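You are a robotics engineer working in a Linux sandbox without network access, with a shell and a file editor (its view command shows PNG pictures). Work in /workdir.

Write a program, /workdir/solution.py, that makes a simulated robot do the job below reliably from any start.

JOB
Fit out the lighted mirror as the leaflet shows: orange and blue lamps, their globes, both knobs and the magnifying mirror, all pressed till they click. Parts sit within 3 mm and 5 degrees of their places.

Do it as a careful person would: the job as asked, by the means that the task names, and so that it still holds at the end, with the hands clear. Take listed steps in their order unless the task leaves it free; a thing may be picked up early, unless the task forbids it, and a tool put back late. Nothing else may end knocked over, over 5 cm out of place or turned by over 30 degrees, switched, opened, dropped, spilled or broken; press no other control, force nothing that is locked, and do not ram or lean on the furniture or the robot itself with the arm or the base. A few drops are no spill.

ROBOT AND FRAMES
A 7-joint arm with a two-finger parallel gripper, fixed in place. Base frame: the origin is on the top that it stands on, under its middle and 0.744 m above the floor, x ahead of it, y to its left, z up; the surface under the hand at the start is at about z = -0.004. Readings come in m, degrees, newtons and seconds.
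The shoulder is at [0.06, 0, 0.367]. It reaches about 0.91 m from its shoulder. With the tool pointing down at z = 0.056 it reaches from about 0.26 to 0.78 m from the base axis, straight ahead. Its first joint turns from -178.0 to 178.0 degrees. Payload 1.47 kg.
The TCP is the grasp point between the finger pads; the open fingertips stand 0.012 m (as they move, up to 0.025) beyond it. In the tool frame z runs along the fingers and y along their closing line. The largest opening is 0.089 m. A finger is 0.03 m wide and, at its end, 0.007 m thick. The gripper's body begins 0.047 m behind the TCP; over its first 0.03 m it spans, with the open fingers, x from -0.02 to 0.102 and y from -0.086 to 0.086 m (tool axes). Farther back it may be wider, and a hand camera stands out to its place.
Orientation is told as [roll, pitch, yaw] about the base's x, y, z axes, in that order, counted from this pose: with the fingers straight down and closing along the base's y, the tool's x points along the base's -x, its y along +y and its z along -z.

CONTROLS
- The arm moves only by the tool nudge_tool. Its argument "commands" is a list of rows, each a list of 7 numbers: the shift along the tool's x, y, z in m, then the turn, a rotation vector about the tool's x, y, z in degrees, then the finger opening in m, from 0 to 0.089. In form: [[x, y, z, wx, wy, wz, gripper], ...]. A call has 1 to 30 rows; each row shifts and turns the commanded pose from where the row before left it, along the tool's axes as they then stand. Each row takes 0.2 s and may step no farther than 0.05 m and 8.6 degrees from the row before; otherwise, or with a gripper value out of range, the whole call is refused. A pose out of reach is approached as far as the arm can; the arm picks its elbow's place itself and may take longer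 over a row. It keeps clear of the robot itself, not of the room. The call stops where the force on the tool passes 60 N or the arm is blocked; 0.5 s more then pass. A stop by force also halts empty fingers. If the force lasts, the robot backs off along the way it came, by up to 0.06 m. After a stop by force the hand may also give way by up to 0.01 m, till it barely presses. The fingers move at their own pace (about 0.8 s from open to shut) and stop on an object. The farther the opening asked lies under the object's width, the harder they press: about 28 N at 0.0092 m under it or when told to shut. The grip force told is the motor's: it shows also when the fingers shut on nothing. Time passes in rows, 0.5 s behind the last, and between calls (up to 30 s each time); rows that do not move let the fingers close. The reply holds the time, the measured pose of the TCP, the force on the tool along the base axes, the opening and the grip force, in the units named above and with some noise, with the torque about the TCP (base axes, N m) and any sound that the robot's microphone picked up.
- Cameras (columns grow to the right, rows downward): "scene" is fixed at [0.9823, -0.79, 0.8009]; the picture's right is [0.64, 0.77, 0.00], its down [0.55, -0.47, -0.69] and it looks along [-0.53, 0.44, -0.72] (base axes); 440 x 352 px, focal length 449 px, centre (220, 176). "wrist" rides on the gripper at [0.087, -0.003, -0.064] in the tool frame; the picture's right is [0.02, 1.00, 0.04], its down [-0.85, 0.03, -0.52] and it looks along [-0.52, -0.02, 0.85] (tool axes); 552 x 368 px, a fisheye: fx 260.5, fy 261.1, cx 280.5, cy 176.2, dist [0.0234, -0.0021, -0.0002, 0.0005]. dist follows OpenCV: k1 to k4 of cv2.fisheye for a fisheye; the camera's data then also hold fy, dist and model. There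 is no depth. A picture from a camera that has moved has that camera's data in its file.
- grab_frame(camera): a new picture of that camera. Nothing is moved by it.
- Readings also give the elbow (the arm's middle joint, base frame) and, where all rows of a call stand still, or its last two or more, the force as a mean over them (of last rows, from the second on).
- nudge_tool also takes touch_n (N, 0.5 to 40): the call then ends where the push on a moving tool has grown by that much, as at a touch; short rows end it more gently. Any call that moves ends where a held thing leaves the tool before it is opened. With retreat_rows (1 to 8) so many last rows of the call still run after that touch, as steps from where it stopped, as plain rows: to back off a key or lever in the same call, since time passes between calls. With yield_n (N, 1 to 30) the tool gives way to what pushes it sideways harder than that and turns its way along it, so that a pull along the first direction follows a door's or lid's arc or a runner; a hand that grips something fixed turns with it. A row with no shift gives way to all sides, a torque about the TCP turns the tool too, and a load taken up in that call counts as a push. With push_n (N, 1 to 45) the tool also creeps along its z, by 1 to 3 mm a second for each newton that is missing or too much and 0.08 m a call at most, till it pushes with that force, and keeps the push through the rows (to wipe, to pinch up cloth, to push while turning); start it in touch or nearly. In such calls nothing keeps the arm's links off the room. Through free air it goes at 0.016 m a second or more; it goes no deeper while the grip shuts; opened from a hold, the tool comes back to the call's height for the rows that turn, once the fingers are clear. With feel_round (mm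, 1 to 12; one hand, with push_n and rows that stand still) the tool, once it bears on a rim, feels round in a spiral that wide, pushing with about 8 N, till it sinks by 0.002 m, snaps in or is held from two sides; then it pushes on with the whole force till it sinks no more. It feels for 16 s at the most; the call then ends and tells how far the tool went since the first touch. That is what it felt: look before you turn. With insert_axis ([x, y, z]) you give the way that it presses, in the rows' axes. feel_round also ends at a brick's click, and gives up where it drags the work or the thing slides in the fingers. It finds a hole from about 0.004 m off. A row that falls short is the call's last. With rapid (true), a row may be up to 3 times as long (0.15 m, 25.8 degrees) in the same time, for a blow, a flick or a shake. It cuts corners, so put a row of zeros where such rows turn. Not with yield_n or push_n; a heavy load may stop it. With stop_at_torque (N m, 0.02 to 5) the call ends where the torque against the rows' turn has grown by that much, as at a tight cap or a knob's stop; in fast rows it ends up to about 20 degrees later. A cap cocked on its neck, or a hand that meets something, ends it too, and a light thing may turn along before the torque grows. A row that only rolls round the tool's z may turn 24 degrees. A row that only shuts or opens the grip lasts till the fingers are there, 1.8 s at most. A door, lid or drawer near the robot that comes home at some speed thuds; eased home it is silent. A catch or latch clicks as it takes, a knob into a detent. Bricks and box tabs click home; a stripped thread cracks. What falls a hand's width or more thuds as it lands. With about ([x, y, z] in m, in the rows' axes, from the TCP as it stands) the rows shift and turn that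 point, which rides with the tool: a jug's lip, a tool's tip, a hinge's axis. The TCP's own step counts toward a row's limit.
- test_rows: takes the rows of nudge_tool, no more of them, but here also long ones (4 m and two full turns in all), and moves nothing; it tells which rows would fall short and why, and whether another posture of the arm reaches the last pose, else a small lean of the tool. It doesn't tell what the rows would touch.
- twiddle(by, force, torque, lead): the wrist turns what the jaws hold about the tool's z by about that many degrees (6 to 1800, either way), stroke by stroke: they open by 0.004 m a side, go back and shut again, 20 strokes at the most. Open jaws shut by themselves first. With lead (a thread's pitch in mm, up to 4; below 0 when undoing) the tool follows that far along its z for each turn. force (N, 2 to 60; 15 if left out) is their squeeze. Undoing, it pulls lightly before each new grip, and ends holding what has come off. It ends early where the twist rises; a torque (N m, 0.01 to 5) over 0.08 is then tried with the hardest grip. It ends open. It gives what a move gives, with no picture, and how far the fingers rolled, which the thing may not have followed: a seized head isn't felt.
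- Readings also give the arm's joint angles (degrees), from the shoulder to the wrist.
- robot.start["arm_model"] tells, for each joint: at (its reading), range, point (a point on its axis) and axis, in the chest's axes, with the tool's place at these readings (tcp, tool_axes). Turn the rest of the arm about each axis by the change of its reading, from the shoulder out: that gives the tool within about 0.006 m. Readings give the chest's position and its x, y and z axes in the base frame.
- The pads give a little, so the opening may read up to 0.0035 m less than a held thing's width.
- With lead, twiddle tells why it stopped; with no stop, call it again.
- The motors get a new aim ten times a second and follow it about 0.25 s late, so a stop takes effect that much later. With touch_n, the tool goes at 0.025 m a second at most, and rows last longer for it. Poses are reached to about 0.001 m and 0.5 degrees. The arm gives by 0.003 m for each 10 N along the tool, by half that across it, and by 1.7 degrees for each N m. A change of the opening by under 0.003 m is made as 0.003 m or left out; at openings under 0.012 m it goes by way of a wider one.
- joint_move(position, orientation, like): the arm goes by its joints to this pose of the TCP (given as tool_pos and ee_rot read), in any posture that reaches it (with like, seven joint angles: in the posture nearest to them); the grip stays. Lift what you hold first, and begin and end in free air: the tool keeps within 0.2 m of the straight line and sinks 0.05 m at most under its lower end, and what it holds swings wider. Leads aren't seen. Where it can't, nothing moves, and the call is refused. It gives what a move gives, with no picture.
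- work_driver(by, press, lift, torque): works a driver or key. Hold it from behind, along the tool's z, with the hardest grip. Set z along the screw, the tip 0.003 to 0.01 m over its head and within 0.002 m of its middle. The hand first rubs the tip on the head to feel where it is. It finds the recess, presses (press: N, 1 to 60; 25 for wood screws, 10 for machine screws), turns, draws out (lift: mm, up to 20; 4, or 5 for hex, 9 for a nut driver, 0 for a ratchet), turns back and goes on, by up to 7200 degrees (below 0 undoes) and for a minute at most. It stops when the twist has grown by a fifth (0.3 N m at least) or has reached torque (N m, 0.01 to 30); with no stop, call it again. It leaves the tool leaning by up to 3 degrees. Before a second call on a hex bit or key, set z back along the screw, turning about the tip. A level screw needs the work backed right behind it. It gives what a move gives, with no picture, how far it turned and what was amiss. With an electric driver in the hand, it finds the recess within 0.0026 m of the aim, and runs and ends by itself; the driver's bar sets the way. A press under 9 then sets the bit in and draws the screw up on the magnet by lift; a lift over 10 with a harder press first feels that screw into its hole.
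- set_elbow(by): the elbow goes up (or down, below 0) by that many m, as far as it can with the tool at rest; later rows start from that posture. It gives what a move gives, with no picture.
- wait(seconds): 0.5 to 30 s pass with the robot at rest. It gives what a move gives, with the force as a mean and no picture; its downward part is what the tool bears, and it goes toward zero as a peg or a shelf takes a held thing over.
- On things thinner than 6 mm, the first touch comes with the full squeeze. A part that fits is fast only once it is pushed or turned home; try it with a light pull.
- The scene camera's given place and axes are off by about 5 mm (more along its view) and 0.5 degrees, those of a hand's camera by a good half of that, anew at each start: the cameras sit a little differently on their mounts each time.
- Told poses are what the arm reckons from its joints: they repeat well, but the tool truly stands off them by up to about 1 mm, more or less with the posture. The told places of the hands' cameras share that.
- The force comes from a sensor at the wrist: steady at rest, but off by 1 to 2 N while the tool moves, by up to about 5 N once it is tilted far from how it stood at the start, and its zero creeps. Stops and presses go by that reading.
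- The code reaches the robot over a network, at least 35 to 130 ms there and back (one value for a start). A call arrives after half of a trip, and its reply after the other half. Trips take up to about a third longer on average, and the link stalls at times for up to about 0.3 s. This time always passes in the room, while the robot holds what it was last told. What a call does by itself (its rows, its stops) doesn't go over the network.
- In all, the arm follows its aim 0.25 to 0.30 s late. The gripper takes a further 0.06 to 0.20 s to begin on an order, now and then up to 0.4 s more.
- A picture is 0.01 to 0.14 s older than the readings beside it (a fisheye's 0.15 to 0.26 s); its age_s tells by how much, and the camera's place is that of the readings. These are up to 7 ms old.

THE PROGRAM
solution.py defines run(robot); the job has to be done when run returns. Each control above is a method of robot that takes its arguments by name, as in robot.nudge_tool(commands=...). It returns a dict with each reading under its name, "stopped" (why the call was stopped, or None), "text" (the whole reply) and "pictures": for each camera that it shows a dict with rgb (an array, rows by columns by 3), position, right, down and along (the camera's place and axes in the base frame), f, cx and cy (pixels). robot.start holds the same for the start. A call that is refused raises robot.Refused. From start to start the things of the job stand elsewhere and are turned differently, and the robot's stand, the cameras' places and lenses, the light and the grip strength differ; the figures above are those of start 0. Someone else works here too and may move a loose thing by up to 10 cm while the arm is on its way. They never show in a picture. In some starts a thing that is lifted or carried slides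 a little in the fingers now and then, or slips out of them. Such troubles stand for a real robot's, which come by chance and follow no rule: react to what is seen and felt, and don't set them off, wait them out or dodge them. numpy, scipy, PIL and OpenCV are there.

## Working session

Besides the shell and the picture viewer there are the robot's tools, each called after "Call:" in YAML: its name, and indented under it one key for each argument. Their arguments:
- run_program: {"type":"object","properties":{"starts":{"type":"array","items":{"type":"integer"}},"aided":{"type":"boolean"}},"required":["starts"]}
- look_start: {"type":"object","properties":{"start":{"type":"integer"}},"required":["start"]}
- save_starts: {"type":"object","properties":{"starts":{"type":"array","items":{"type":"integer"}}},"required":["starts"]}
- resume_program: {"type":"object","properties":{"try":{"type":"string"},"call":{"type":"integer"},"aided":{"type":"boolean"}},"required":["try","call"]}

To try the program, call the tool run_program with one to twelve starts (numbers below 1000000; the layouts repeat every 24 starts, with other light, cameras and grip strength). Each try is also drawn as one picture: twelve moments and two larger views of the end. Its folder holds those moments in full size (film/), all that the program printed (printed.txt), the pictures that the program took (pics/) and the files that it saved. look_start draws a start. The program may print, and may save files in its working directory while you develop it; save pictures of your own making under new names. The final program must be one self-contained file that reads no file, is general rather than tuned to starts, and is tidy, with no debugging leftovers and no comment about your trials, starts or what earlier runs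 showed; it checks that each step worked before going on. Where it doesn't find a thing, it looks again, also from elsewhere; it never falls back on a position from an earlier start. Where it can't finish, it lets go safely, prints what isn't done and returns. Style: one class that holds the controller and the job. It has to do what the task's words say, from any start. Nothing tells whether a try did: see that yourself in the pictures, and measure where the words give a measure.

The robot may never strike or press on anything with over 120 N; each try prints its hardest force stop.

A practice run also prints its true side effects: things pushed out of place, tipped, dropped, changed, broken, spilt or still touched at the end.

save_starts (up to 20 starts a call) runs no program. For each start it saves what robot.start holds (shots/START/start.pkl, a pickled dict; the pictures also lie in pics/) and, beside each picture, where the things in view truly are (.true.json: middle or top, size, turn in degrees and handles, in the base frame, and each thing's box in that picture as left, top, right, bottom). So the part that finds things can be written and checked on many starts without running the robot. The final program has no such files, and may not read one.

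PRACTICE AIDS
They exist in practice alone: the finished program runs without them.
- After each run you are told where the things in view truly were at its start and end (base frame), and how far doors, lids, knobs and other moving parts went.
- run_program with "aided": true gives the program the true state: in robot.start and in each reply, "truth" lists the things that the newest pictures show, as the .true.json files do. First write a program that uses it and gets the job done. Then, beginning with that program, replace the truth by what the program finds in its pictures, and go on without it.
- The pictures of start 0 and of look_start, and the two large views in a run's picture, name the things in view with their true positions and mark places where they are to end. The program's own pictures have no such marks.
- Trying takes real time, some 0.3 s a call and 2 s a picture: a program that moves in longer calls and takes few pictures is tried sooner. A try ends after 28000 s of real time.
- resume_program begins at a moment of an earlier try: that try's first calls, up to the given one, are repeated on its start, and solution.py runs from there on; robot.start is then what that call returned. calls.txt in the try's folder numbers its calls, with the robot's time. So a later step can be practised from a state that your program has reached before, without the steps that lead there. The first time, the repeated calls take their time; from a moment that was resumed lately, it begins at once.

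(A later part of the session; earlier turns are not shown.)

```bash
cd /workdir && wc -l src/*.py && cat src/f_job.py
```

```text
  129 src/a_head.py
  130 src/b_see.py
  107 src/c_frame.py
  110 src/d_parts.py
  110 src/e_arm.py
  507 src/f_job.py
 1093 total


class Fitter:
    """The controller and the job. A step that goes wrong raises RuntimeError and is tried anew."""

    def __init__(self, robot):
        self.robot, self.arm = robot, arm_model(robot.start)
        self.opening, self.held, self.clicked = WIDE_OPEN, None, False
        self.mount, self.frame, self.mat, self.table = np.zeros(6), None, None, 0.3
        self.cloud, self.parts, self.done, self.misses = np.empty((0, 3)), [], [], []
        self.note(robot.start)
        self.last_seen = self.pos

    # ---- Moving

    def note(self, reply):
        self.pos, self.joints, self.force = (np.array(reply[key]) for key in ("tool_pos", "joint angles", "ft_force"))
        self.rot = Rotation.from_euler("xyz", reply["ee_rot"], degrees=True).as_matrix() @ FINGERS_DOWN
        self.gap, self.stopped = reply["finger_gap"], reply["stopped"]
        self.clicked |= any(sound in str(reply.get("heard")) for sound in ("snap", "click"))
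        if self.held and self.gap < 4 * MM:
            self.held, self.last_seen = None, self.pos
            raise RuntimeError("the part has left the fingers")

    def nudge(self, shift, rot=None, pace=0.03, **options):
        """Shift the tool in a straight line while it turns to rot; tells whether it was stopped."""
        twist = Rotation.from_matrix(np.eye(3) if rot is None else self.rot.T @ rot).as_rotvec(degrees=True)
        count = min(30, int(max(norm(shift) / pace, norm(twist) / 6)) + 1)
        rows = [[*shift @ self.rot @ turn(twist, i / count) / count, *twist / count, self.opening]
                for i in range(count)]
        self.note(self.robot.nudge_tool(commands=np.array(rows).tolist(), **options))
        return bool(self.stopped)

    def grip(self, opening):
        self.opening = opening
        self.nudge(np.zeros(3))

    def lower(self, pos, rot, slow):
        """Go down to pos, the last of the way slowly, till the tool touches something; tells whether it did."""
        return (self.nudge(pos + slow * UP - self.pos, rot, 4 * MM, touch_n=4)
                or self.nudge(pos - self.pos, rot, MM, touch_n=3))

    def travel(self, goal):
        """Go to a planned pose's hover by the lowest clear way."""
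        obstacles, routes = self.obstacles(), []
        seeds = np.linspace(self.joints, goal.joints, int(abs(goal.joints - self.joints).max() / 50) + 2)
        arc, rots = forward(self.arm, seeds)[:2]
        for lift, way in product((0, 0.02, 0.04, 0.07, 0.12, 0.2, 0.3), (np.linspace(arc[0], arc[-1], len(arc)), arc)):
            raised = np.maximum(way, [-9, -9, min(arc[0, 2], arc[-1, 2]) + lift])
            stops = inverse(self.arm, raised, rots, seeds)[0].clip(seeds - 50, seeds + 50)
            route = np.vstack([self.joints, stops, goal.joints])
            path = np.concatenate(np.linspace(route[:-1], route[1:], 16, axis=1))
            room = self.room_along(path, obstacles)
            needed = np.minimum(*(room[end] - 2 * MM + abs(path - path[end]).max(1) * MM / 2 for end in (0, -1)))
            routes.append(((room - needed.clip(max=12 * MM)).min(), room.min() - needed.min(), lift, route))
            if routes[-1][0] >= 0:
                break
        _, spare, _, route = max(routes, key=lambda option: option[0] - option[2] / 50)
        if spare < -8 * MM:
            raise RuntimeError("no way is clear")
        for pos, rot, joints in zip(*forward(self.arm, route)[:2], route):
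            if norm(pos - self.pos) > 2 * MM or abs(joints - self.joints).max() > 3:
                angles = Rotation.from_matrix(rot @ FINGERS_DOWN).as_euler("xyz", degrees=True)
                self.note(self.robot.joint_move(position=pos.tolist(), orientation=angles.tolist(),
                                                like=joints.tolist()))
                if self.stopped:
                    raise RuntimeError(f"the arm was stopped: {self.stopped}")

    # ---- Knowing what is where

    def seat(self, seat, height):
        return self.frame.pos + self.frame.rot @ [*seat, height] * self.frame.scale * MM

    def standing(self, kind, seat, foot):
        return Record(kind=kind, middle=self.seat(seat, foot + SIZES[kind][0] / 2), axis=UP)

    def fixtures(self):
        """The sockets, pins and fitted parts on the frame, and the holder rings on the mat."""
        if not self.mat:
            return []
        steps = [("socket", seat, 0) for seat in WARM + COOL] + [("pin", seat, 0) for seat in (DIMMER, TONE, SWIVEL)]
        rings = self.mat.pos + np.c_[HOLDERS, np.full(8, 6)] @ self.mat.rot.T * self.frame.scale * MM
        return ([self.standing(*step) for step in steps + self.done]
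                + [Record(kind="holder", middle=middle, axis=UP) for middle in rings])

    def shell(self, parts):
        return cKDTree(np.concatenate([surface(part, self.frame.scale) for part in parts]))

    def ground(self, points, margin=0):
        """The height of the table, mat, frame or robot's pedestal under points; the margin is in mm."""
        height = np.full(points.shape[:-1], self.table)
        for slab, box in ((self.mat, MAT), (self.frame, BORDER)) if self.mat else ():
            height[within((points - slab.pos) @ slab.rot / (self.frame.scale * MM), box, margin)] = slab.pos[2]
        return np.where(within(points / MM, PEDESTAL), np.maximum(height, PEDESTAL_TOP), height)

    def grounded(self, points):
        return level(points) + self.ground(points)[..., None] * UP

    def obstacles(self, without=None):
        """Rows of point and radius that cover everything that stands on the ground."""
        balls = [(*self.arm.points[0, :2], z, 0.075) for z in np.arange(0.1, 0.45, 0.04)]
        balls += [(*POST, z, 0.07) for z in np.arange(0.1, 0.8, 0.04)]
        under = np.concatenate([self.cloud - depth * UP for depth in np.arange(0, 0.3, 0.03)])
        under = under[under[:, 2] > self.table + 0.01]
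        shells = [surface(part, self.frame.scale) for part in self.fixtures() + self.parts if part is not without]
        if self.mat:
            corners = np.array([self.seat((BORDER[i], BORDER[j]), 0) for i, j in ((0, 2), (0, 3), (1, 3), (1, 2))])
            shells += list(np.linspace(corners, np.roll(corners, 1, 0), 40))
        return np.vstack([balls, np.c_[under, 0.003 + 0.07 * (under[:, 2] - self.table)],
                          *(np.c_[shell, np.zeros(len(shell))] for shell in shells)])

    def hand_room(self, pose, obstacles):
        """The hand's clearance in a pose; the pads may graze the ground."""
        middles, halves = hand_boxes(pose.gap)
        points = pose.pos + (middles[:, None] + halves[:, None] * LATTICE) @ pose.rot.T
        heights = (points[..., 2] - self.ground(points, 1.5)).min(1)
        return min(heights[:2].min() + 3.5 * MM, heights[2:].min(), hand_distance(pose, obstacles))

    def arm_room(self, joints, obstacles):
        """The clearance of the wrist and forearm in each of these postures."""
        tcp, rot, points, _ = forward(self.arm, joints)
        middles = np.r_[[tcp - 0.19 * rot[:, :, 2], tcp - 0.245 * rot[:, :, 2]],
                        np.linspace(points[:, 5], points[:, 3], 6)]
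        apart, nearest = cKDTree(obstacles[:, :3]).query(middles)
        room = np.minimum(apart - obstacles[nearest, 3], middles[..., 2] - self.ground(middles, 30))
        return (room.T - [0.045, 0.05, 0.065, 0.055, 0.055, 0.06, 0.06, 0.07]).min(1)

    def room_along(self, joints, obstacles):
        """The clearance of the arm, the hand and what it holds in each of these postures."""
        room, tree = self.arm_room(joints, obstacles), cKDTree(obstacles[:, :3])
        load = surface(self.held, self.frame.scale) if self.held else np.zeros((1, 3))
        for i, (pos, rot) in enumerate(zip(*forward(self.arm, joints)[:2])):
            points = pos + load @ rot.T
            room[i] = min(room[i], self.hand_room(Record(pos=pos, rot=rot, gap=round(self.gap, 3)), obstacles),
                          tree.query(points, distance_upper_bound=0.02)[0].min(),
                          (points[:, 2] - self.ground(points)).min())
        return room

    def rank(self, poses, obstacles, enough, least, hover=HOVER):
        """The poses that are in reach and have the least clearance or more, best first."""
        poses = [Record(**vars(pose), room=self.hand_room(pose, obstacles)) for pose in poses]
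        poses = [pose for pose in poses if pose.room >= least]
        if not poses:
            return []
        pos, rot = np.array([pose.pos for pose in poses]), np.array([pose.rot for pose in poses])
        joints, reached = postures(self.arm, pos, rot)
        above, also = inverse(self.arm, pos + hover * UP, rot, joints)
        for pose, pose.joints, room in zip(poses, above, np.where(reached & also, self.arm_room(joints, obstacles), -1)):
            pose.room = min(pose.room, room)
            pose.cost += 4 * max(0, 1 - pose.room / enough) + abs(pose.joints - self.joints).sum() / 500
            pose.cost += (pose.joints[[2, 4, 6]] / [60, 120, 200]) ** 4 @ np.ones(3)
            pose.cost += 3 * sum(norm(pose.pos - miss.pos) < 0.015 and np.trace(pose.rot.T @ miss.rot) > 2.85
                                 for miss in self.misses)
        return sorted((pose for pose in poses if pose.room >= least), key=lambda pose: pose.cost)

    def approach(self, poses):
        """Travel to the first of these ranked poses that the arm can get to, and give it."""
        for pose in poses[:4]:
            try:
                self.travel(pose)
                return pose
            except self.robot.Refused:
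                self.misses.append(pose)
        raise RuntimeError("no clear pose is in reach")

    # ---- Looking

    def shoot(self):
        self.note(self.robot.wait(seconds=0.5))
        picture = self.robot.grab_frame(camera="wrist")["pictures"]["wrist"]
        return remount(make_shot(picture, self.pos, self.rot, round(self.gap, 3)), self.mount)

    def look_at(self, point, distance, shifts, yaws=range(0, 360, 30), pitch=-18):
        """Shots of a point from above: one, and one more after each level shift along the tool's x and y."""
        if not self.held and self.opening < WIDE_OPEN:
            self.grip(WIDE_OPEN)
        ways, obstacles = np.cumsum([(0, 0, 0)] + [(*shift, 0) for shift in shifts], 0), self.obstacles()
        poses = []
        for yaw, lean, farther in product(yaws, (0, 12, -12, 25, -25, 38), (1, 1.3, 1.7)):
            rot = tool(yaw, pitch + lean)
            middle = point - rot @ (CAMERA + distance * farther * turn(EY, np.clip(pitch + lean, -29, -9)) @ UP)
            stops = middle + (ways - ways.mean(0)) @ tool(yaw, 0).T
            if all(self.hand_room(Record(pos=pos, rot=rot, gap=WIDE_OPEN), obstacles) > 0.012 for pos in stops[1:]):
                poses.append(Record(pos=stops[0], rot=rot, gap=WIDE_OPEN, stops=stops,
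                                    cost=abs(lean) / 15 + 5 * farther))
        pose = self.approach(self.rank(poses, obstacles, 0.02, 0.012, hover=0))
        shots = [self.shoot()]
        for stop in pose.stops[1:]:
            self.nudge(stop - self.pos)
            shots.append(self.shoot())
        return shots

    def fit_frame(self, shots, pos, rot, shift=6):
        """The frame as the shots show it near a guess, or None."""
        pos, rot, score = fit(shots, lambda eye: frame_edges(eye, self.done), pos, rot, self.frame.scale,
                              motions([shift * EX, shift * EY], [shift / 3 * UP]))
        return Record(pos=pos, rot=rot, scale=self.frame.scale) if score > 0.55 else None

    def check_frame(self):
        """Measure the frame's place anew, from farther off first if it has moved."""
        for distance in (0.28, 0.4, 0.28, 0.55, 0.28):
            shots = self.look_at(self.frame.pos, distance, [])
            seen = (self.fit_frame(shots, self.frame.pos, self.frame.rot)
                    or self.fit_frame(shots, *match_frame(shots[0], self.frame.pos[2])))
            self.frame = seen or self.frame
            if seen and distance < 0.3:
                return
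        raise RuntimeError("the mirror frame isn't to be seen")

    def map_room(self, triples):
        """Keep the highest point in each small column of whatever else stands about."""
        floor = self.frame.pos[2] - (THICKNESS + MAT_THICKNESS) * self.frame.scale * MM
        points = np.concatenate([raised_points(triple, floor) for triple in triples])
        points = points[~within(points / MM, PEDESTAL, 15)]
        points = points[~within((points - self.frame.pos) @ self.frame.rot / MM, BORDER, 15)]
        if self.mat:
            known = self.shell(self.fixtures() + self.parts).query(points)[0] < 0.025
            points = points[points[:, 2] > floor + np.where(known | (self.ground(points, 15) > floor), 0.06, 0.015)]
        points = points[np.argsort(-points[:, 2])]
        self.cloud = points[np.unique(points[:, :2] // 0.012, axis=0, return_index=True)[1]]
        self.table = floor

    def scan(self, shots, point, radius):
        """Renew what is known of the loose parts within a radius of a point."""
        grid = self.grounded(plane(point, radius + 0.03, 1.5 * MM))
        taken = [part.middle for part in self.fixtures()] + list(self.cloud[self.cloud[:, 2] > self.table + 0.065])
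        apart = cKDTree(level(np.array(taken))).query(level(grid), distance_upper_bound=0.01)[0]
        allowed = (norm(level(grid - point)) < radius) & (apart > 5 * MM) & (grid[..., 2] < PEDESTAL_TOP)
        found = find_parts(shots, grid, allowed, self.frame.scale, self.ground, self.fixtures())
        self.parts = found + [part for part in self.parts if norm(level(part.middle - point)) > radius / 2
                              and not any(overlap(part, new, self.frame.scale) for new in found)]
        return found

    def wanted(self, kind):
        """The likeliest loose parts of a kind, at most as many as are still to be fitted."""
        count = sum(step[0] == kind for step in STEPS if step not in self.done)
        return sorted((part for part in self.parts if part.kind == kind), key=lambda part: -part.score)[:count]

    def survey(self):
        """Find the frame and the things round it, calibrate the camera, and take stock of the parts."""
        self.nudge(max(0, 0.42 - self.pos[2]) * UP)
        pos, rot = match_frame(self.look_at(np.array([0.42, -0.15, 0]), 0.55, [], [160, 130, 190])[0], 0.03)
        self.frame = Record(pos=pos, rot=rot, scale=1)
        triples = [self.look_at(self.seat(spot, 0), 0.52, [(0, 0.045), (0.045, -0.045)], pitch=-5)
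                   for spot in ((250, 200), (0, 300), (-300, 200))]
        self.map_room(triples)
        shots = [triple[0] for triple in triples]
        for yaw, pitch in ((180, 20), (290, 5), (180, -10), (70, 35)):
            shots += self.look_at(pos, 0.27, [], heading(pos) + yaw + np.array([0, -20, 20, -50, 50]), pitch)
        self.frame.pos, self.frame.rot, _ = fit(shots[3:], lambda eye: frame_edges(eye, []), pos, rot, 1,
                                                motions(5 * np.eye(3), [2 * UP]))
        self.mount, self.frame = calibrate(shots, self.frame, self.feel_top(self.seat((0, 80), 0), 15 * MM))
        self.nudge(HOVER * UP)
        triples = [[remount(shot, self.mount) for shot in triple] for triple in triples]
        self.mat = find_mat([triple[0] for triple in triples], self.frame)
        self.map_room(triples)
        for spot in NEAR:
            with suppress(RuntimeError):
                triples.append(self.look_at(self.seat(spot, -THICKNESS), 0.3, [(0, 0.04), (0.04, -0.04)]))
        self.scan(sum(triples[3:], []), self.seat((0, 50), 0), 0.55)
        self.map_room(triples)

    def locate(self, kind):
        """The next part of a kind, measured from close by, and the shots of it. The table is searched if need be."""
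        spots = sorted([self.last_seen] + [self.seat(spot, 0) for spot in NEAR + FAR], key=lambda p: norm(p - self.last_seen))
        checked = []
        while spots:
            parts = [part for part in self.wanted(kind) if all(norm(part.middle - spot) > 0.01 for spot in checked)]
            spot = min(parts, key=self.failures).middle if parts else self.grounded(spots.pop(0))
            with suppress(RuntimeError):
                if not parts:
                    self.scan(self.look_at(spot, 0.26, AROUND), spot, 0.2)
                    continue
                checked.append(spot)
                shots = self.look_at(spot, 0.18, AROUND)
                for part in self.scan(shots, spot, 0.11):
                    if part.kind == kind and norm(part.middle - spot) < 0.01:
                        return part, shots
                if len(checked) == 1:
                    spots.insert(0, spot)
        raise RuntimeError(f"no {kind} is to be found")

    def failures(self, part):
        return sum(norm(level(miss.pos + 0.02 * miss.rot[:, 2] - part.middle)) < 0.025 for miss in self.misses)

    # ---- Handling

    def plan_grasps(self, part, least):
        obstacles = self.obstacles(without=part)
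        obstacles = obstacles[norm(level(obstacles[:, :3] - part.middle)) < 0.4]
        return self.rank(grasps(part, self.frame.scale, self.ground(part.middle)), obstacles, 4 * MM, least)

    def plan_insertion(self, held, step, obstacles, least):
        return self.rank(placings(held, self.standing(*step).middle + 1.3 * MM * UP, UP), obstacles, 6 * MM, least)

    def direct(self, poses, step):
        """The best of these grasps with which the part can go straight to its seat, as a list."""
        obstacles = self.obstacles()
        for pose in poses:
            if pose.held.axis[2] < -0.35 and pose.cost < 7 and self.plan_insertion(pose.held, step, obstacles, MM):
                return [pose]
        return []

    def take(self, pos, rot, held):
        """Go down to a part, pinch it and lift it. One that holds fast is left there; tells whether it came."""
        opening = self.opening
        self.lower(pos, rot, 6 * MM)
        if norm(self.pos - pos) > 3 * MM:
            raise RuntimeError("the fingers didn't get down to the part")
        weight = self.force[2]
        self.grip(0)
        if abs(self.gap - held.width) > 4 * MM:
            self.grip(opening)
            raise RuntimeError("the fingers didn't close on the part")
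        self.held = held
        held.middle = held.middle + (pos - self.pos) @ self.rot * [1, 0, 1]
        self.nudge(12 * MM * UP, pace=3 * MM)
        if self.force[2] < weight - 3:
            self.nudge(-11 * MM * UP, pace=2 * MM)
            self.release(opening)
            return False
        self.nudge((HOVER - 12 * MM) * UP, pace=0.015)
        return True

    def pick(self, step):
        """Take up a part for the step; tells whether it is held so that it can go straight to its seat."""
        part, shots = self.locate(step[0])
        self.last_seen = part.middle
        poses = self.plan_grasps(part, (1 - self.failures(part)) * MM)
        direct = self.direct(poses, step)
        self.misses.append((direct + poses + [Record(pos=part.middle, rot=np.eye(3))])[0])
        if not poses:
            raise RuntimeError("there is no room for the fingers")
        self.grip(self.misses[-1].gap)
        pose = self.approach(self.misses[-1:])
        shot, scale = self.shoot(), self.frame.scale
        across = axes_along(unit(part.middle - shot.pos)).T[:2]
        seen = fit_part([shot], part.kind, part.middle, part.axis, scale, 1.5 * across)
        if seen.score < 0.35 or norm(seen.middle - part.middle) > 4 * MM:
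            raise RuntimeError("the part isn't where it was")
        seen = fit_part(shots + [shot], part.kind, part.middle, part.axis, scale, [EX, EY])
        if not self.take(pose.pos + level(seen.middle - part.middle), pose.rot, pose.held):
            raise RuntimeError("the part doesn't come loose")
        self.misses.pop()
        self.parts = [other for other in self.parts if other is not part]
        return bool(direct)

    def release(self, gap):
        part, self.held = in_room(self.held, self.pos, self.rot), None
        self.last_seen = part.middle
        self.grip(gap)
        self.nudge(HOVER * UP, pace=0.015)
        return part

    def lay_down(self, step):
        """Put the held part on a free spot, turned so that it can be taken straight to its seat from there."""
        obstacles, kind = self.obstacles(), self.held.kind
        length, radius = np.multiply(SIZES[kind], self.frame.scale * MM)
        spots = self.grounded(plane(self.mat.pos, 0.4, 0.025).reshape(-1, 3))
        spots = spots[(self.ground(spots, 35) == self.mat.pos[2]) & (self.ground(spots, -30) == self.mat.pos[2])]
        free = cKDTree(obstacles[:, :2]).query(spots[:, :2])[0]
        merit = free.clip(0, 0.06) - 0.04 * norm(spots - self.pos) - 0.3 * (abs(norm(spots) - 0.53) - 0.12).clip(0)
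        rests = [] if "lamp" in kind else [(UP, 0), (UP, 7 * MM)]
        rests += [(turn(UP, yaw) @ EX, 0) for yaw in range(0, 360, 30)] + [(FINGERS_DOWN @ self.held.axis, 7 * MM)]
        choices = []
        for spot, (axis, drop) in product(spots[np.argsort(-merit)[:24:4]], rests):
            height = abs(axis[2]) * length / 2 + norm(level(axis)) * radius
            part = Record(kind=kind, middle=spot + height * UP, axis=axis)
            poses = self.rank(placings(self.held, part.middle + drop * UP, axis), obstacles, 4 * MM, MM)
            choices += poses[:1]
            if poses and self.direct([pose for pose in self.plan_grasps(part, 3 * MM) if pose.cost < 3.5], step):
                choices = poses[:1] + choices
                break
        pose = self.approach(choices)
        self.lower(pose.pos - 2 * MM * UP, pose.rot, 10 * MM)
        if self.pos[2] > pose.pos[2] + 8 * MM:
            self.cloud = np.vstack([self.cloud, self.grounded(self.pos) + 0.03 * UP])
            raise RuntimeError("something lies where the part was to be put down")
        self.parts.append(self.release(pose.gap))

    def hover_over(self, step):
        """Bring the held part over its seat, making sure that the frame is still there; gives the pose."""
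        pose = self.approach(self.plan_insertion(self.held, step, self.obstacles(), -MM))
        seen = self.fit_frame([self.shoot()], self.frame.pos, self.frame.rot, 2)
        if seen and norm(seen.pos - self.frame.pos) < 3 * MM:
            return pose
        self.check_frame()
        return self.approach(self.plan_insertion(self.held, step, self.obstacles(), -MM))

    def set_in(self, step):
        """Lower the held part into its seat, dabbing about for the hole; gives how far it then is from home."""
        (_, seat, foot), rot = step, self.hover_over(step).rot
        home = self.standing(*step).middle - rot @ self.held.middle
        rim = (SIZES["socket" if seat in WARM + COOL else "pin"][0] - foot) * self.frame.scale * MM
        places = plane(home, 4.5 * MM, 0.3 * MM).reshape(-1, 3)
        odds = np.exp(-norm(places - home) / (1.2 * MM))
        self.clicked = False
        for _ in range(24):
            aim = places[odds.argmax()]
            if not self.lower(aim + (rim - 2.5 * MM) * UP, rot, 7 * MM) or self.pos[2] < home[2] + rim - 1.5 * MM:
                self.nudge((home[2] - 4 * MM - self.pos[2]) * UP, pace=1.2 * MM, touch_n=10)
            proud = self.pos[2] - home[2]
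            if proud < 4.2 * MM or self.clicked:
                return proud
            odds *= 1 - 0.97 * np.exp(-(norm(level(places - self.pos)) / (0.9 * MM)) ** 4)
            self.nudge(max(2 * MM, rim + 3 * MM - proud) * UP)
        raise RuntimeError("the part doesn't go into its seat")

    def find_catch(self, steps):
        """Set the held part into that of these seats where its catch bears, which shows in its standing higher."""
        heights = {}
        while True:
            untried = [step for step in steps if step not in heights]
            known = not untried or np.ptp([*heights.values()] or 0) > 0.8 * MM
            step = max(heights, key=heights.get) if known else untried[0]
            if heights and step != [*heights][-1]:
                self.nudge(HOVER * UP, pace=0.008)
            if not heights or step != [*heights][-1]:
                heights[step] = self.set_in(step)
            if known:
                return step

    def feel_top(self, top, doubt):
        """Touch a point from above with the shut fingers; gives the height at which they touched."""
        self.grip(0)
        poses = [Record(pos=top - tool(yaw, 0) @ UP * fingertip(0), rot=tool(yaw, 0), gap=0, cost=0)
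                 for yaw in range(0, 360, 15)]
        pose = self.approach(self.rank(poses, self.obstacles(), 0.01, -0.01))
        if not self.lower(pose.pos - doubt * UP, pose.rot, 2 * doubt):
            raise RuntimeError("nothing is under the fingers")
        return self.pos[2] - fingertip(0)

    def press(self, step):
        """Press a part from above, ever harder, till it clicks; tells whether it did."""
        kind, seat, foot = step
        top = self.seat(seat, foot + SIZES[kind][0])
        if self.feel_top(top, 5 * MM) > top[2] + 5 * MM:
            self.nudge(0.03 * UP)
            return False
        zero, outward = self.force, unit(level(self.pos))
        for _ in range(16):
            push = self.force - zero
            if self.clicked or push[2] > 48:
                break
            sink = min(4 * MM, (54 - push[2]) / 2500)
            self.nudge(level(push) / 4000 - sink * (UP + outward / 2), pace=1.5 * MM)
        self.nudge((0.03 + max(0, push[2]) / 2000) * UP + outward * max(0, push[2]) / 4000)
        return self.clicked

    def fasten(self, steps):
        """Click the held part into one of these seats and give that step. Where it won't click, it comes out again."""
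        while steps:
            step = self.find_catch(steps)
            hold, held = Record(pos=self.pos, rot=self.rot, gap=self.held.width + 9 * MM, cost=0), self.held
            self.release(hold.gap)
            if self.press(step):
                return step
            self.grip(hold.gap)
            self.approach(self.rank([hold], self.obstacles(), 4 * MM, -0.01))
            if not self.take(hold.pos, hold.rot, held):
                return step
            steps = [other for other in steps if other != step]
        raise RuntimeError("the part doesn't click")

    def recover(self, step):
        """Get the hand empty and into free air after something went wrong."""
        for _ in range(3):
            with suppress(RuntimeError):
                self.nudge(max(0.01, self.frame.pos[2] + 0.1 - self.pos[2]) * UP, pace=0.015)
                if self.held:
                    self.lay_down(step)
                return

    def fit_next(self):
        """Fit the next part of the leaflet; a globe may go on any of the lamps."""
        steps = [step for step in STEPS if step not in self.done]
        kind = steps[0][0]
        steps = [step for step in steps if step[0] == "globe"] if kind == "globe" else steps[:1]
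        for _ in range(12):
            try:
                self.check_frame()
                if self.held or self.pick(steps[0]):
                    self.done.append(self.fasten(steps))
                    return
                self.lay_down(steps[0])
            except RuntimeError as trouble:
                print(f"Trouble with the {kind}: {trouble}.")
                self.recover(steps[0])
        raise RuntimeError(f"the {kind} couldn't be fitted")

    def run(self):
        try:
            self.survey()
            for _ in STEPS:
                self.fit_next()
            print("All parts are fitted.")
        except RuntimeError as trouble:
            print(f"Stopped: {trouble}. Not fitted: {', '.join(step[0] for step in STEPS if step not in self.done)}.")
        if self.held:
            with suppress(RuntimeError):
                self.lower(self.grounded(self.pos), None, 0.03)
                self.release(self.gap + 0.01)
        self.nudge(HOVER * UP)


def run(robot):
    Fitter(robot).run()
```

```bash
cd /workdir && cat src/a_head.py src/b_see.py
```

```text
"""Fit out the lighted mirror: lamps, globes, knobs and the magnifying mirror."""
from contextlib import suppress
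from functools import lru_cache
from itertools import product
from types import SimpleNamespace as Record

import cv2
import numpy as np
from scipy import ndimage
from scipy.optimize import least_squares
from scipy.spatial import cKDTree
from scipy.spatial.transform import Rotation

MM = 0.001
EX, EY, UP = np.eye(3)
LATTICE = np.array(list(product(np.linspace(-1, 1, 4), repeat=3)))
FINGERS_DOWN = np.diag([-1.0, 1.0, -1.0])
WIDE_OPEN = 0.089
HOVER = 0.05
CAMERA = np.array([0.087, -0.003, -0.064])
PEDESTAL, PEDESTAL_TOP, POST = (-200, 150, -145, 290), 0.115, (-0.145, 0.18)

# How the red, green and blue of a material stand out from grey surroundings.
TINTS = dict(air=(0, 0, 0), glass=(0, 0, 0), steel=(0, 0, 0), white=(0.15, 0.15, 0.15),
             brass=(0.5, 0.4, -0.9), orange=(0.9, 0, -0.9), blue=(-0.9, 0, 0.9), red=(0.9, -0.5, -0.4),
             slate=(-0.25, -0.2, 0.05), black=(-0.3, -0.2, -0.15))

# Round things as stacks of tubes: (from, to, inner radius, outer radius, material), in mm at unit scale.
LAMP_FOOT = [(0, 9.7, 0, 4.6, "steel"), (9.7, 16.2, 0, 7.2, "white")]
SHAPES = {
    "orange lamp": LAMP_FOOT + [(16.2, 31.8, 0, 6.8, "orange"), (31.8, 34.8, 0, 4.8, "orange")],
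    "blue lamp": LAMP_FOOT + [(16.2, 31.8, 0, 6.8, "blue"), (31.8, 34.8, 0, 4.8, "blue")],
    "globe": [(0, 10.4, 11.5, 14, "brass")],
    "red knob": [(0, 15.6, 0, 11.3, "red")],
    "black knob": [(0, 15.6, 0, 11.3, "black")],
    "magnifier": [(0, 12.2, 0, 6, "brass"), (12.2, 20.7, 20.6, 23, "brass"), (12.2, 20.7, 0, 20.6, "glass")],
    "socket": [(0, 1.5, 0, 15.8, "brass"), (1.5, 9.4, 0, 10.9, "brass"), (9.4, 9.7, 5.35, 10.3, "slate"),
               (9.4, 9.6, 0, 5.35, "black")],
    "pin": [(0, 11, 0, 2.6, "brass")],
}
BALL_AT, BALL_RADIUS, BALL_TINT = 23, 16.8, (-0.8, 0.3, 1.2)

# Length and greatest radius of the things that lie about.
SIZES = {"orange lamp": (34.8, 7.2), "blue lamp": (34.8, 7.2), "globe": (42, 18.3), "red knob": (16, 11.6),
         "black knob": (16, 11.6), "magnifier": (21, 23), "holder": (12, 7.8), "socket": (9.7, 10.9), "pin": (12, 3)}

# Where along a part the pads may take it, best first, and how far below that point they reach, in mm.
GRIPS = dict(lamp=((27, 30, 23, 17), (7, 4)), globe=((23, 28), (11, 6)), knob=((10, 14), (7, 2)),
             magnifier=((16.5,), (9, 3)))

# The spots that give things away from above, plainest first: kind, material, inner and outer radius,
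# the spot's place along the thing's axis, the least likeness that is worth a fit, and the least score of that fit.
SPOTS = [("red knob", "red", 0, 11, 8, 0.45, 0.76), ("orange lamp", "orange", 0, 8, 25, 0.45, 0.6),
         ("blue lamp", "blue", 0, 8, 25, 0.45, 0.6), ("magnifier", "brass", 19, 23, 16, 0.22, 0.7),
         ("globe", "brass", 11, 14, 5, 0.12, 0.66), ("black knob", "black", 0, 11, 8, 0.3, 0.76),
         ("globe", "brass", 0, 9, 6, 0.35, 0.66)]

# Bounds on log(red / green) and log(green / blue) in the middle of a full spot.
HUES = dict(red=((0.45, -0.4), (2, 0.35)), orange=((0.18, 0.38), (1, 2)), blue=((-1.2, -0.8), (-0.2, -0.1)),
            black=((-0.17, -0.3), (0.17, 0.1)), brass=((-0.05, 0.18), (0.32, 1)))

# The mirror frame, from the middle of its face: x to the right, y toward its top, in mm at unit scale.
BORDER, GLASS = (-134.5, 134.5, -120, 120), (-76, 76, -68.5, 61.5)
THICKNESS = 24.8
WARM = [(-106, 91.5), (106, 91.5), (-106, -43.1), (106, -43.1)]
COOL = [(-35.5, 91.5), (35.5, 91.5), (-106, 24.2), (106, 24.2)]
DIMMER, TONE, SWIVEL = (-81.4, -90.4), (-18.8, -90.5), (58.4, -94.8)

# The mat that the kit lies on, from its middle.
MAT, MAT_THICKNESS = (-327.5, 327.5, -158.5, 158.5), 8
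HOLDERS = list(product((192.6, 240.4, 288), (-119, -66, -13)))[:-1]

# Where the table is looked at, in the frame's axes, and the camera's shifts between the shots of one place.
NEAR = [(x * way, y) for way, y in ((1, -130), (-1, 40), (1, 210)) for x in range(-360, 361, 180)]
FAR = [(x * way, y) for way in (1, -1) for x, y in ((560, -100), (560, 150), (360, 400))]
AROUND = [(0, 0.11), (-0.05, -0.055)]

# The leaflet's steps: part, seat, and the height of the part's foot over the face when it is home.
STEPS = ([("orange lamp", seat, 0) for seat in WARM] + [("blue lamp", seat, 0) for seat in COOL]
         + [("globe", seat, 2) for seat in sorted(WARM + COOL, reverse=True)]
         + [("red knob", TONE, 0), ("black knob", DIMMER, 0), ("magnifier", SWIVEL, 0)])


def unit(v):
    return v / (np.linalg.norm(v, axis=-1, keepdims=True) + 1e-12)


def norm(v):
    return np.linalg.norm(v, axis=-1)


def level(v):
    """The horizontal part of a vector."""
    return v * [1, 1, 0]


def turn(axis, degrees):
    return Rotation.from_rotvec(np.asarray(axis) * np.radians(degrees)).as_matrix()


def heading(v):
    return np.degrees(np.arctan2(v[1], v[0]))


def within(xy, box, margin=0):
    return ((xy[..., :2] + margin > box[::2]) & (xy[..., :2] - margin < box[1::2])).all(-1)


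def tool(yaw, pitch):
    """Tool axes: the wrist leans toward the heading yaw by pitch, which lifts the camera on the far side."""
    return turn(UP, yaw) @ turn(EY, pitch) @ FINGERS_DOWN


def fingertip(gap):
    """How far the fingertips stand beyond the TCP at this opening."""
    return MM * np.interp(gap / MM, [0, 15, 30, 45, 60, 75, 89], [24.3, 25, 24.7, 23.6, 20.8, 17, 12.2])


@lru_cache(maxsize=None)
def hand_boxes(gap):
    """Middles and half sizes, in tool axes, of the boxes that make up the hand; the pads come first."""
    y, z = gap / MM / 2, fingertip(gap) / MM
    finger = [(-15, 15, y, y + 7, z - 42, z), (-9, 9, y + 7, y + 14, z - 52, z - 10),
              (-13, 13, y, y + 30, z - 70, z - 46), (-15, 15, 0, min(y + 52, 86), -95, z - 62)]
    boxes = [(a, b, side * c, side * d, e, f) for a, b, c, d, e, f in finger for side in (1, -1)]
    boxes += [(-22, 30, -54, 54, -100, -47), (-40, 40, -54, 54, -170, -90), (-60, -35, -25, 25, -123, -86),
              (30, 100, -8, 8, -105, -76), (82, 106, -16, 16, -85, -57), (100, 118, -16, 16, -95, -72)]
    ends = np.array(boxes).reshape(-1, 3, 2) * MM
    return ends.mean(2), np.ptp(ends, axis=2) / 2


def make_shot(picture, tool_pos, tool_rot, gap):
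    """A wrist picture with its lens, its pose as told, and a mask of what the hand leaves free."""
    axes = Rotation.from_matrix(np.transpose([picture[k] for k in ("right", "down", "along")])).as_matrix()
    shot = Record(rgb=cv2.GaussianBlur(picture["rgb"].astype("f4"), (0, 0), 0.7) + 8, tool_rot=tool_rot,
                  pos=np.array(picture["position"]), axes=axes, lens=[*picture["dist"][::-1], 1],
                  focal=np.array([picture["f"], picture["fy"]]),
                  centre=np.array([picture["cx"], picture["cy"]]) - 0.5)
    shot.told = shot.pos, shot.axes
    rows, cols = np.indices(shot.rgb.shape[:2])
    free = (np.hypot(cols - shot.centre[0], rows - shot.centre[1]) < 1.04 * shot.focal[0]).astype("u1")
    for middle, half in list(zip(*hand_boxes(gap)))[:9]:
        pixels = project(shot, tool_pos + (middle + half * LATTICE) @ tool_rot.T)
        cv2.fillConvexPoly(free, cv2.convexHull(pixels.round().astype("i4")), 0)
    shot.free = cv2.erode(free, np.ones((13, 13))).astype("f4")
    return shot


def remount(shot, error):
    """Correct a shot's pose by the shift and turn of the camera on its bracket."""
    shot.pos = shot.told[0] + shot.tool_rot @ error[:3]
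    shot.axes = shot.told[1] @ Rotation.from_rotvec(error[3:6]).as_matrix()
    return shot


def project(shot, points):
    d = (points - shot.pos) @ shot.axes
    r = np.hypot(d[..., 0], d[..., 1]) + 1e-12
    angle = np.arctan2(r, d[..., 2])
    return shot.centre + shot.focal * d[..., :2] * (angle * np.polyval(shot.lens, angle ** 2) / r)[..., None]


def sample(shot, points):
    """Colours at a 2-D array of points, and whether each is in free view."""
    pixels = project(shot, points).astype("f4")
    return (cv2.remap(shot.rgb, pixels, None, cv2.INTER_LINEAR, borderMode=cv2.BORDER_REPLICATE),
            cv2.remap(shot.free, pixels, None, cv2.INTER_NEAREST))


def plane(middle, reach, step):
    """A level square grid of points round a middle."""
    ticks = np.arange(-round(reach / step), round(reach / step) + 1) * step
    return middle + ticks[:, None, None] * EX + ticks[None, :, None] * EY


def first_material(tubes, eye, points):
    """The material that each ray from the eye through a point meets first, all in the shape's own axes."""
    ray = unit(points - eye)
    flat = (ray[:, :2] ** 2).sum(1) + 1e-12
    nearest = -(ray[:, :2] @ eye[:2]) / flat
    miss = eye[:2] @ eye[:2] - nearest ** 2 * flat
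    depth, material = np.full(len(ray), np.inf), np.zeros(len(ray), int)
    for low, high, inner, outer, name in tubes:
        caps = np.sort([(s - eye[2]) / (ray[:, 2] + 1e-12) for s in (low, high)], axis=0)
        bore, chord = (np.sqrt(np.maximum(r * r - miss, 0) / flat) for r in (inner, outer))
        enter = np.maximum(caps[0], nearest - chord)
        enter = np.where(abs(enter - nearest) < bore, nearest + bore, enter)
        hit = enter < np.minimum(np.minimum(caps[1], nearest + chord), depth)
        depth[hit], material[hit] = enter[hit], list(TINTS).index(name)
    return material


def outline(tubes, eye, ball=None):
    """Visible edges of a round shape, in its own axes: rows of point, normal and expected colour step."""
    toward = unit(level(eye) + 1e-6 * EX)
    aside = np.cross(UP, toward)
    points, tangents = [], []
    for s, r in {(s, r) for tube in tubes for s in tube[:2] for r in tube[2:4] if r}:
        angle = np.linspace(0, 2 * np.pi, int(8 + 1.6 * r), endpoint=False)[:, None]
        radial = np.cos(angle) * toward + np.sin(angle) * aside
        points += list(s * UP + r * radial)
        tangents += list(np.cross(UP, radial))
    for (low, high, _, r, _), side in product(tubes, (1, -1)):
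        for s in np.arange(low + 1, high - 0.5, 1.7):
            points.append(s * UP + r * (side * aside + toward * r / max(norm(eye[:2]), 3 * r)))
            tangents.append(UP)
    points = np.array(points)
    normals = unit(np.cross(tangents, eye - points))
    inside, outside = (first_material(tubes, eye, points + step * normals) for step in (-0.3, 0.3))
    tints = np.array(list(TINTS.values()))
    edges = np.c_[points, normals, tints[inside] - tints[outside]][inside != outside]
    if ball is not None:
        view, angle = unit(eye - ball * UP), np.linspace(0, 2 * np.pi, 36, endpoint=False)[:, None]
        radial = np.cos(angle) * np.cross(aside, view) + np.sin(angle) * aside
        rim = ball * UP + radial * BALL_RADIUS / np.sqrt(1 - (BALL_RADIUS / norm(eye - ball * UP)) ** 2)
        seen = (first_material(tubes, eye, rim) == 0) & (radial[:, 2] > -0.7)
        edges = np.r_[edges, np.c_[rim, radial, np.full_like(rim, BALL_TINT)][seen]]
    return edges


def edge_score(shots, edges, pos, rot, scale, pixels, squash=np.arcsinh):
    """Mean contrast across the edges (one set for each shot), for a batch of poses."""
    total, count = 0, 10
    for shot, rows in zip(shots, edges):
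        points = pos[:, None] + rows[:, :3] * scale * MM @ rot.transpose(0, 2, 1)
        step = rows[:, 3:6] @ rot.transpose(0, 2, 1) * (pixels / shot.focal[0] * norm(points - shot.pos))[..., None]
        (inside, free_in), (outside, free_out) = sample(shot, points - step), sample(shot, points + step)
        change = (inside - outside) / (inside + outside)
        contrast = squash(((change * rows[:, 6:]).sum(-1) + 0.2 * norm(change)) / 0.04)
        total = total + (contrast * free_in * free_out).sum(1)
        count = count + (free_in * free_out).sum(1)
    return total / count


def fit(shots, edges_from, pos, rot, scale, spread, pivot=0.0, rounds=15):
    """Move a pose till the outline lies on the pictures' edges; gives position, axes and score.

    Each row of spread is a motion (shift, then turn about the pivot on the thing's axis) to be searched."""
    random = np.random.default_rng(0)
    middle, cover, moved = pos + pivot * rot[:, 2], np.eye(len(spread)), 0
    for i in range(rounds):
        if i % 4 == 0:
            edges = [edges_from((shot.pos - pos) @ rot / (scale * MM)) for shot in shots]
        draws = random.multivariate_normal(np.zeros(len(spread)), cover, 20 * len(spread))
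        moves = draws @ spread
        rots = Rotation.from_rotvec(moves[:, 3:]).as_matrix() @ rot
        scores = edge_score(shots, edges, middle + moves[:, :3] - pivot * rots[:, :, 2], rots, scale,
                            max(1.2, 3 * 0.8 ** i))
        best = draws[np.argsort(0.006 * norm(moved + draws) ** 2 - scores)[:len(draws) // 8]]
        cover, moved = 0.3 * cover + 0.7 * best.T @ best / len(best), moved + best.mean(0)
        move = best.mean(0) @ spread
        middle, rot = middle + move[:3], Rotation.from_rotvec(move[3:]).as_matrix() @ rot
        pos = middle - pivot * rot[:, 2]
    return pos, rot, edge_score(shots, edges, pos[None], rot[None], scale, 1.5, lambda c: np.tanh(c).clip(0) ** 2)[0]


def motions(shifts=(), turns=()):
    """Rows for fit's spread, from shifts in mm and turns in degrees."""
    return np.array([[*np.multiply(s, MM), 0, 0, 0] for s in shifts] + [[0, 0, 0, *np.radians(t)] for t in turns])
```

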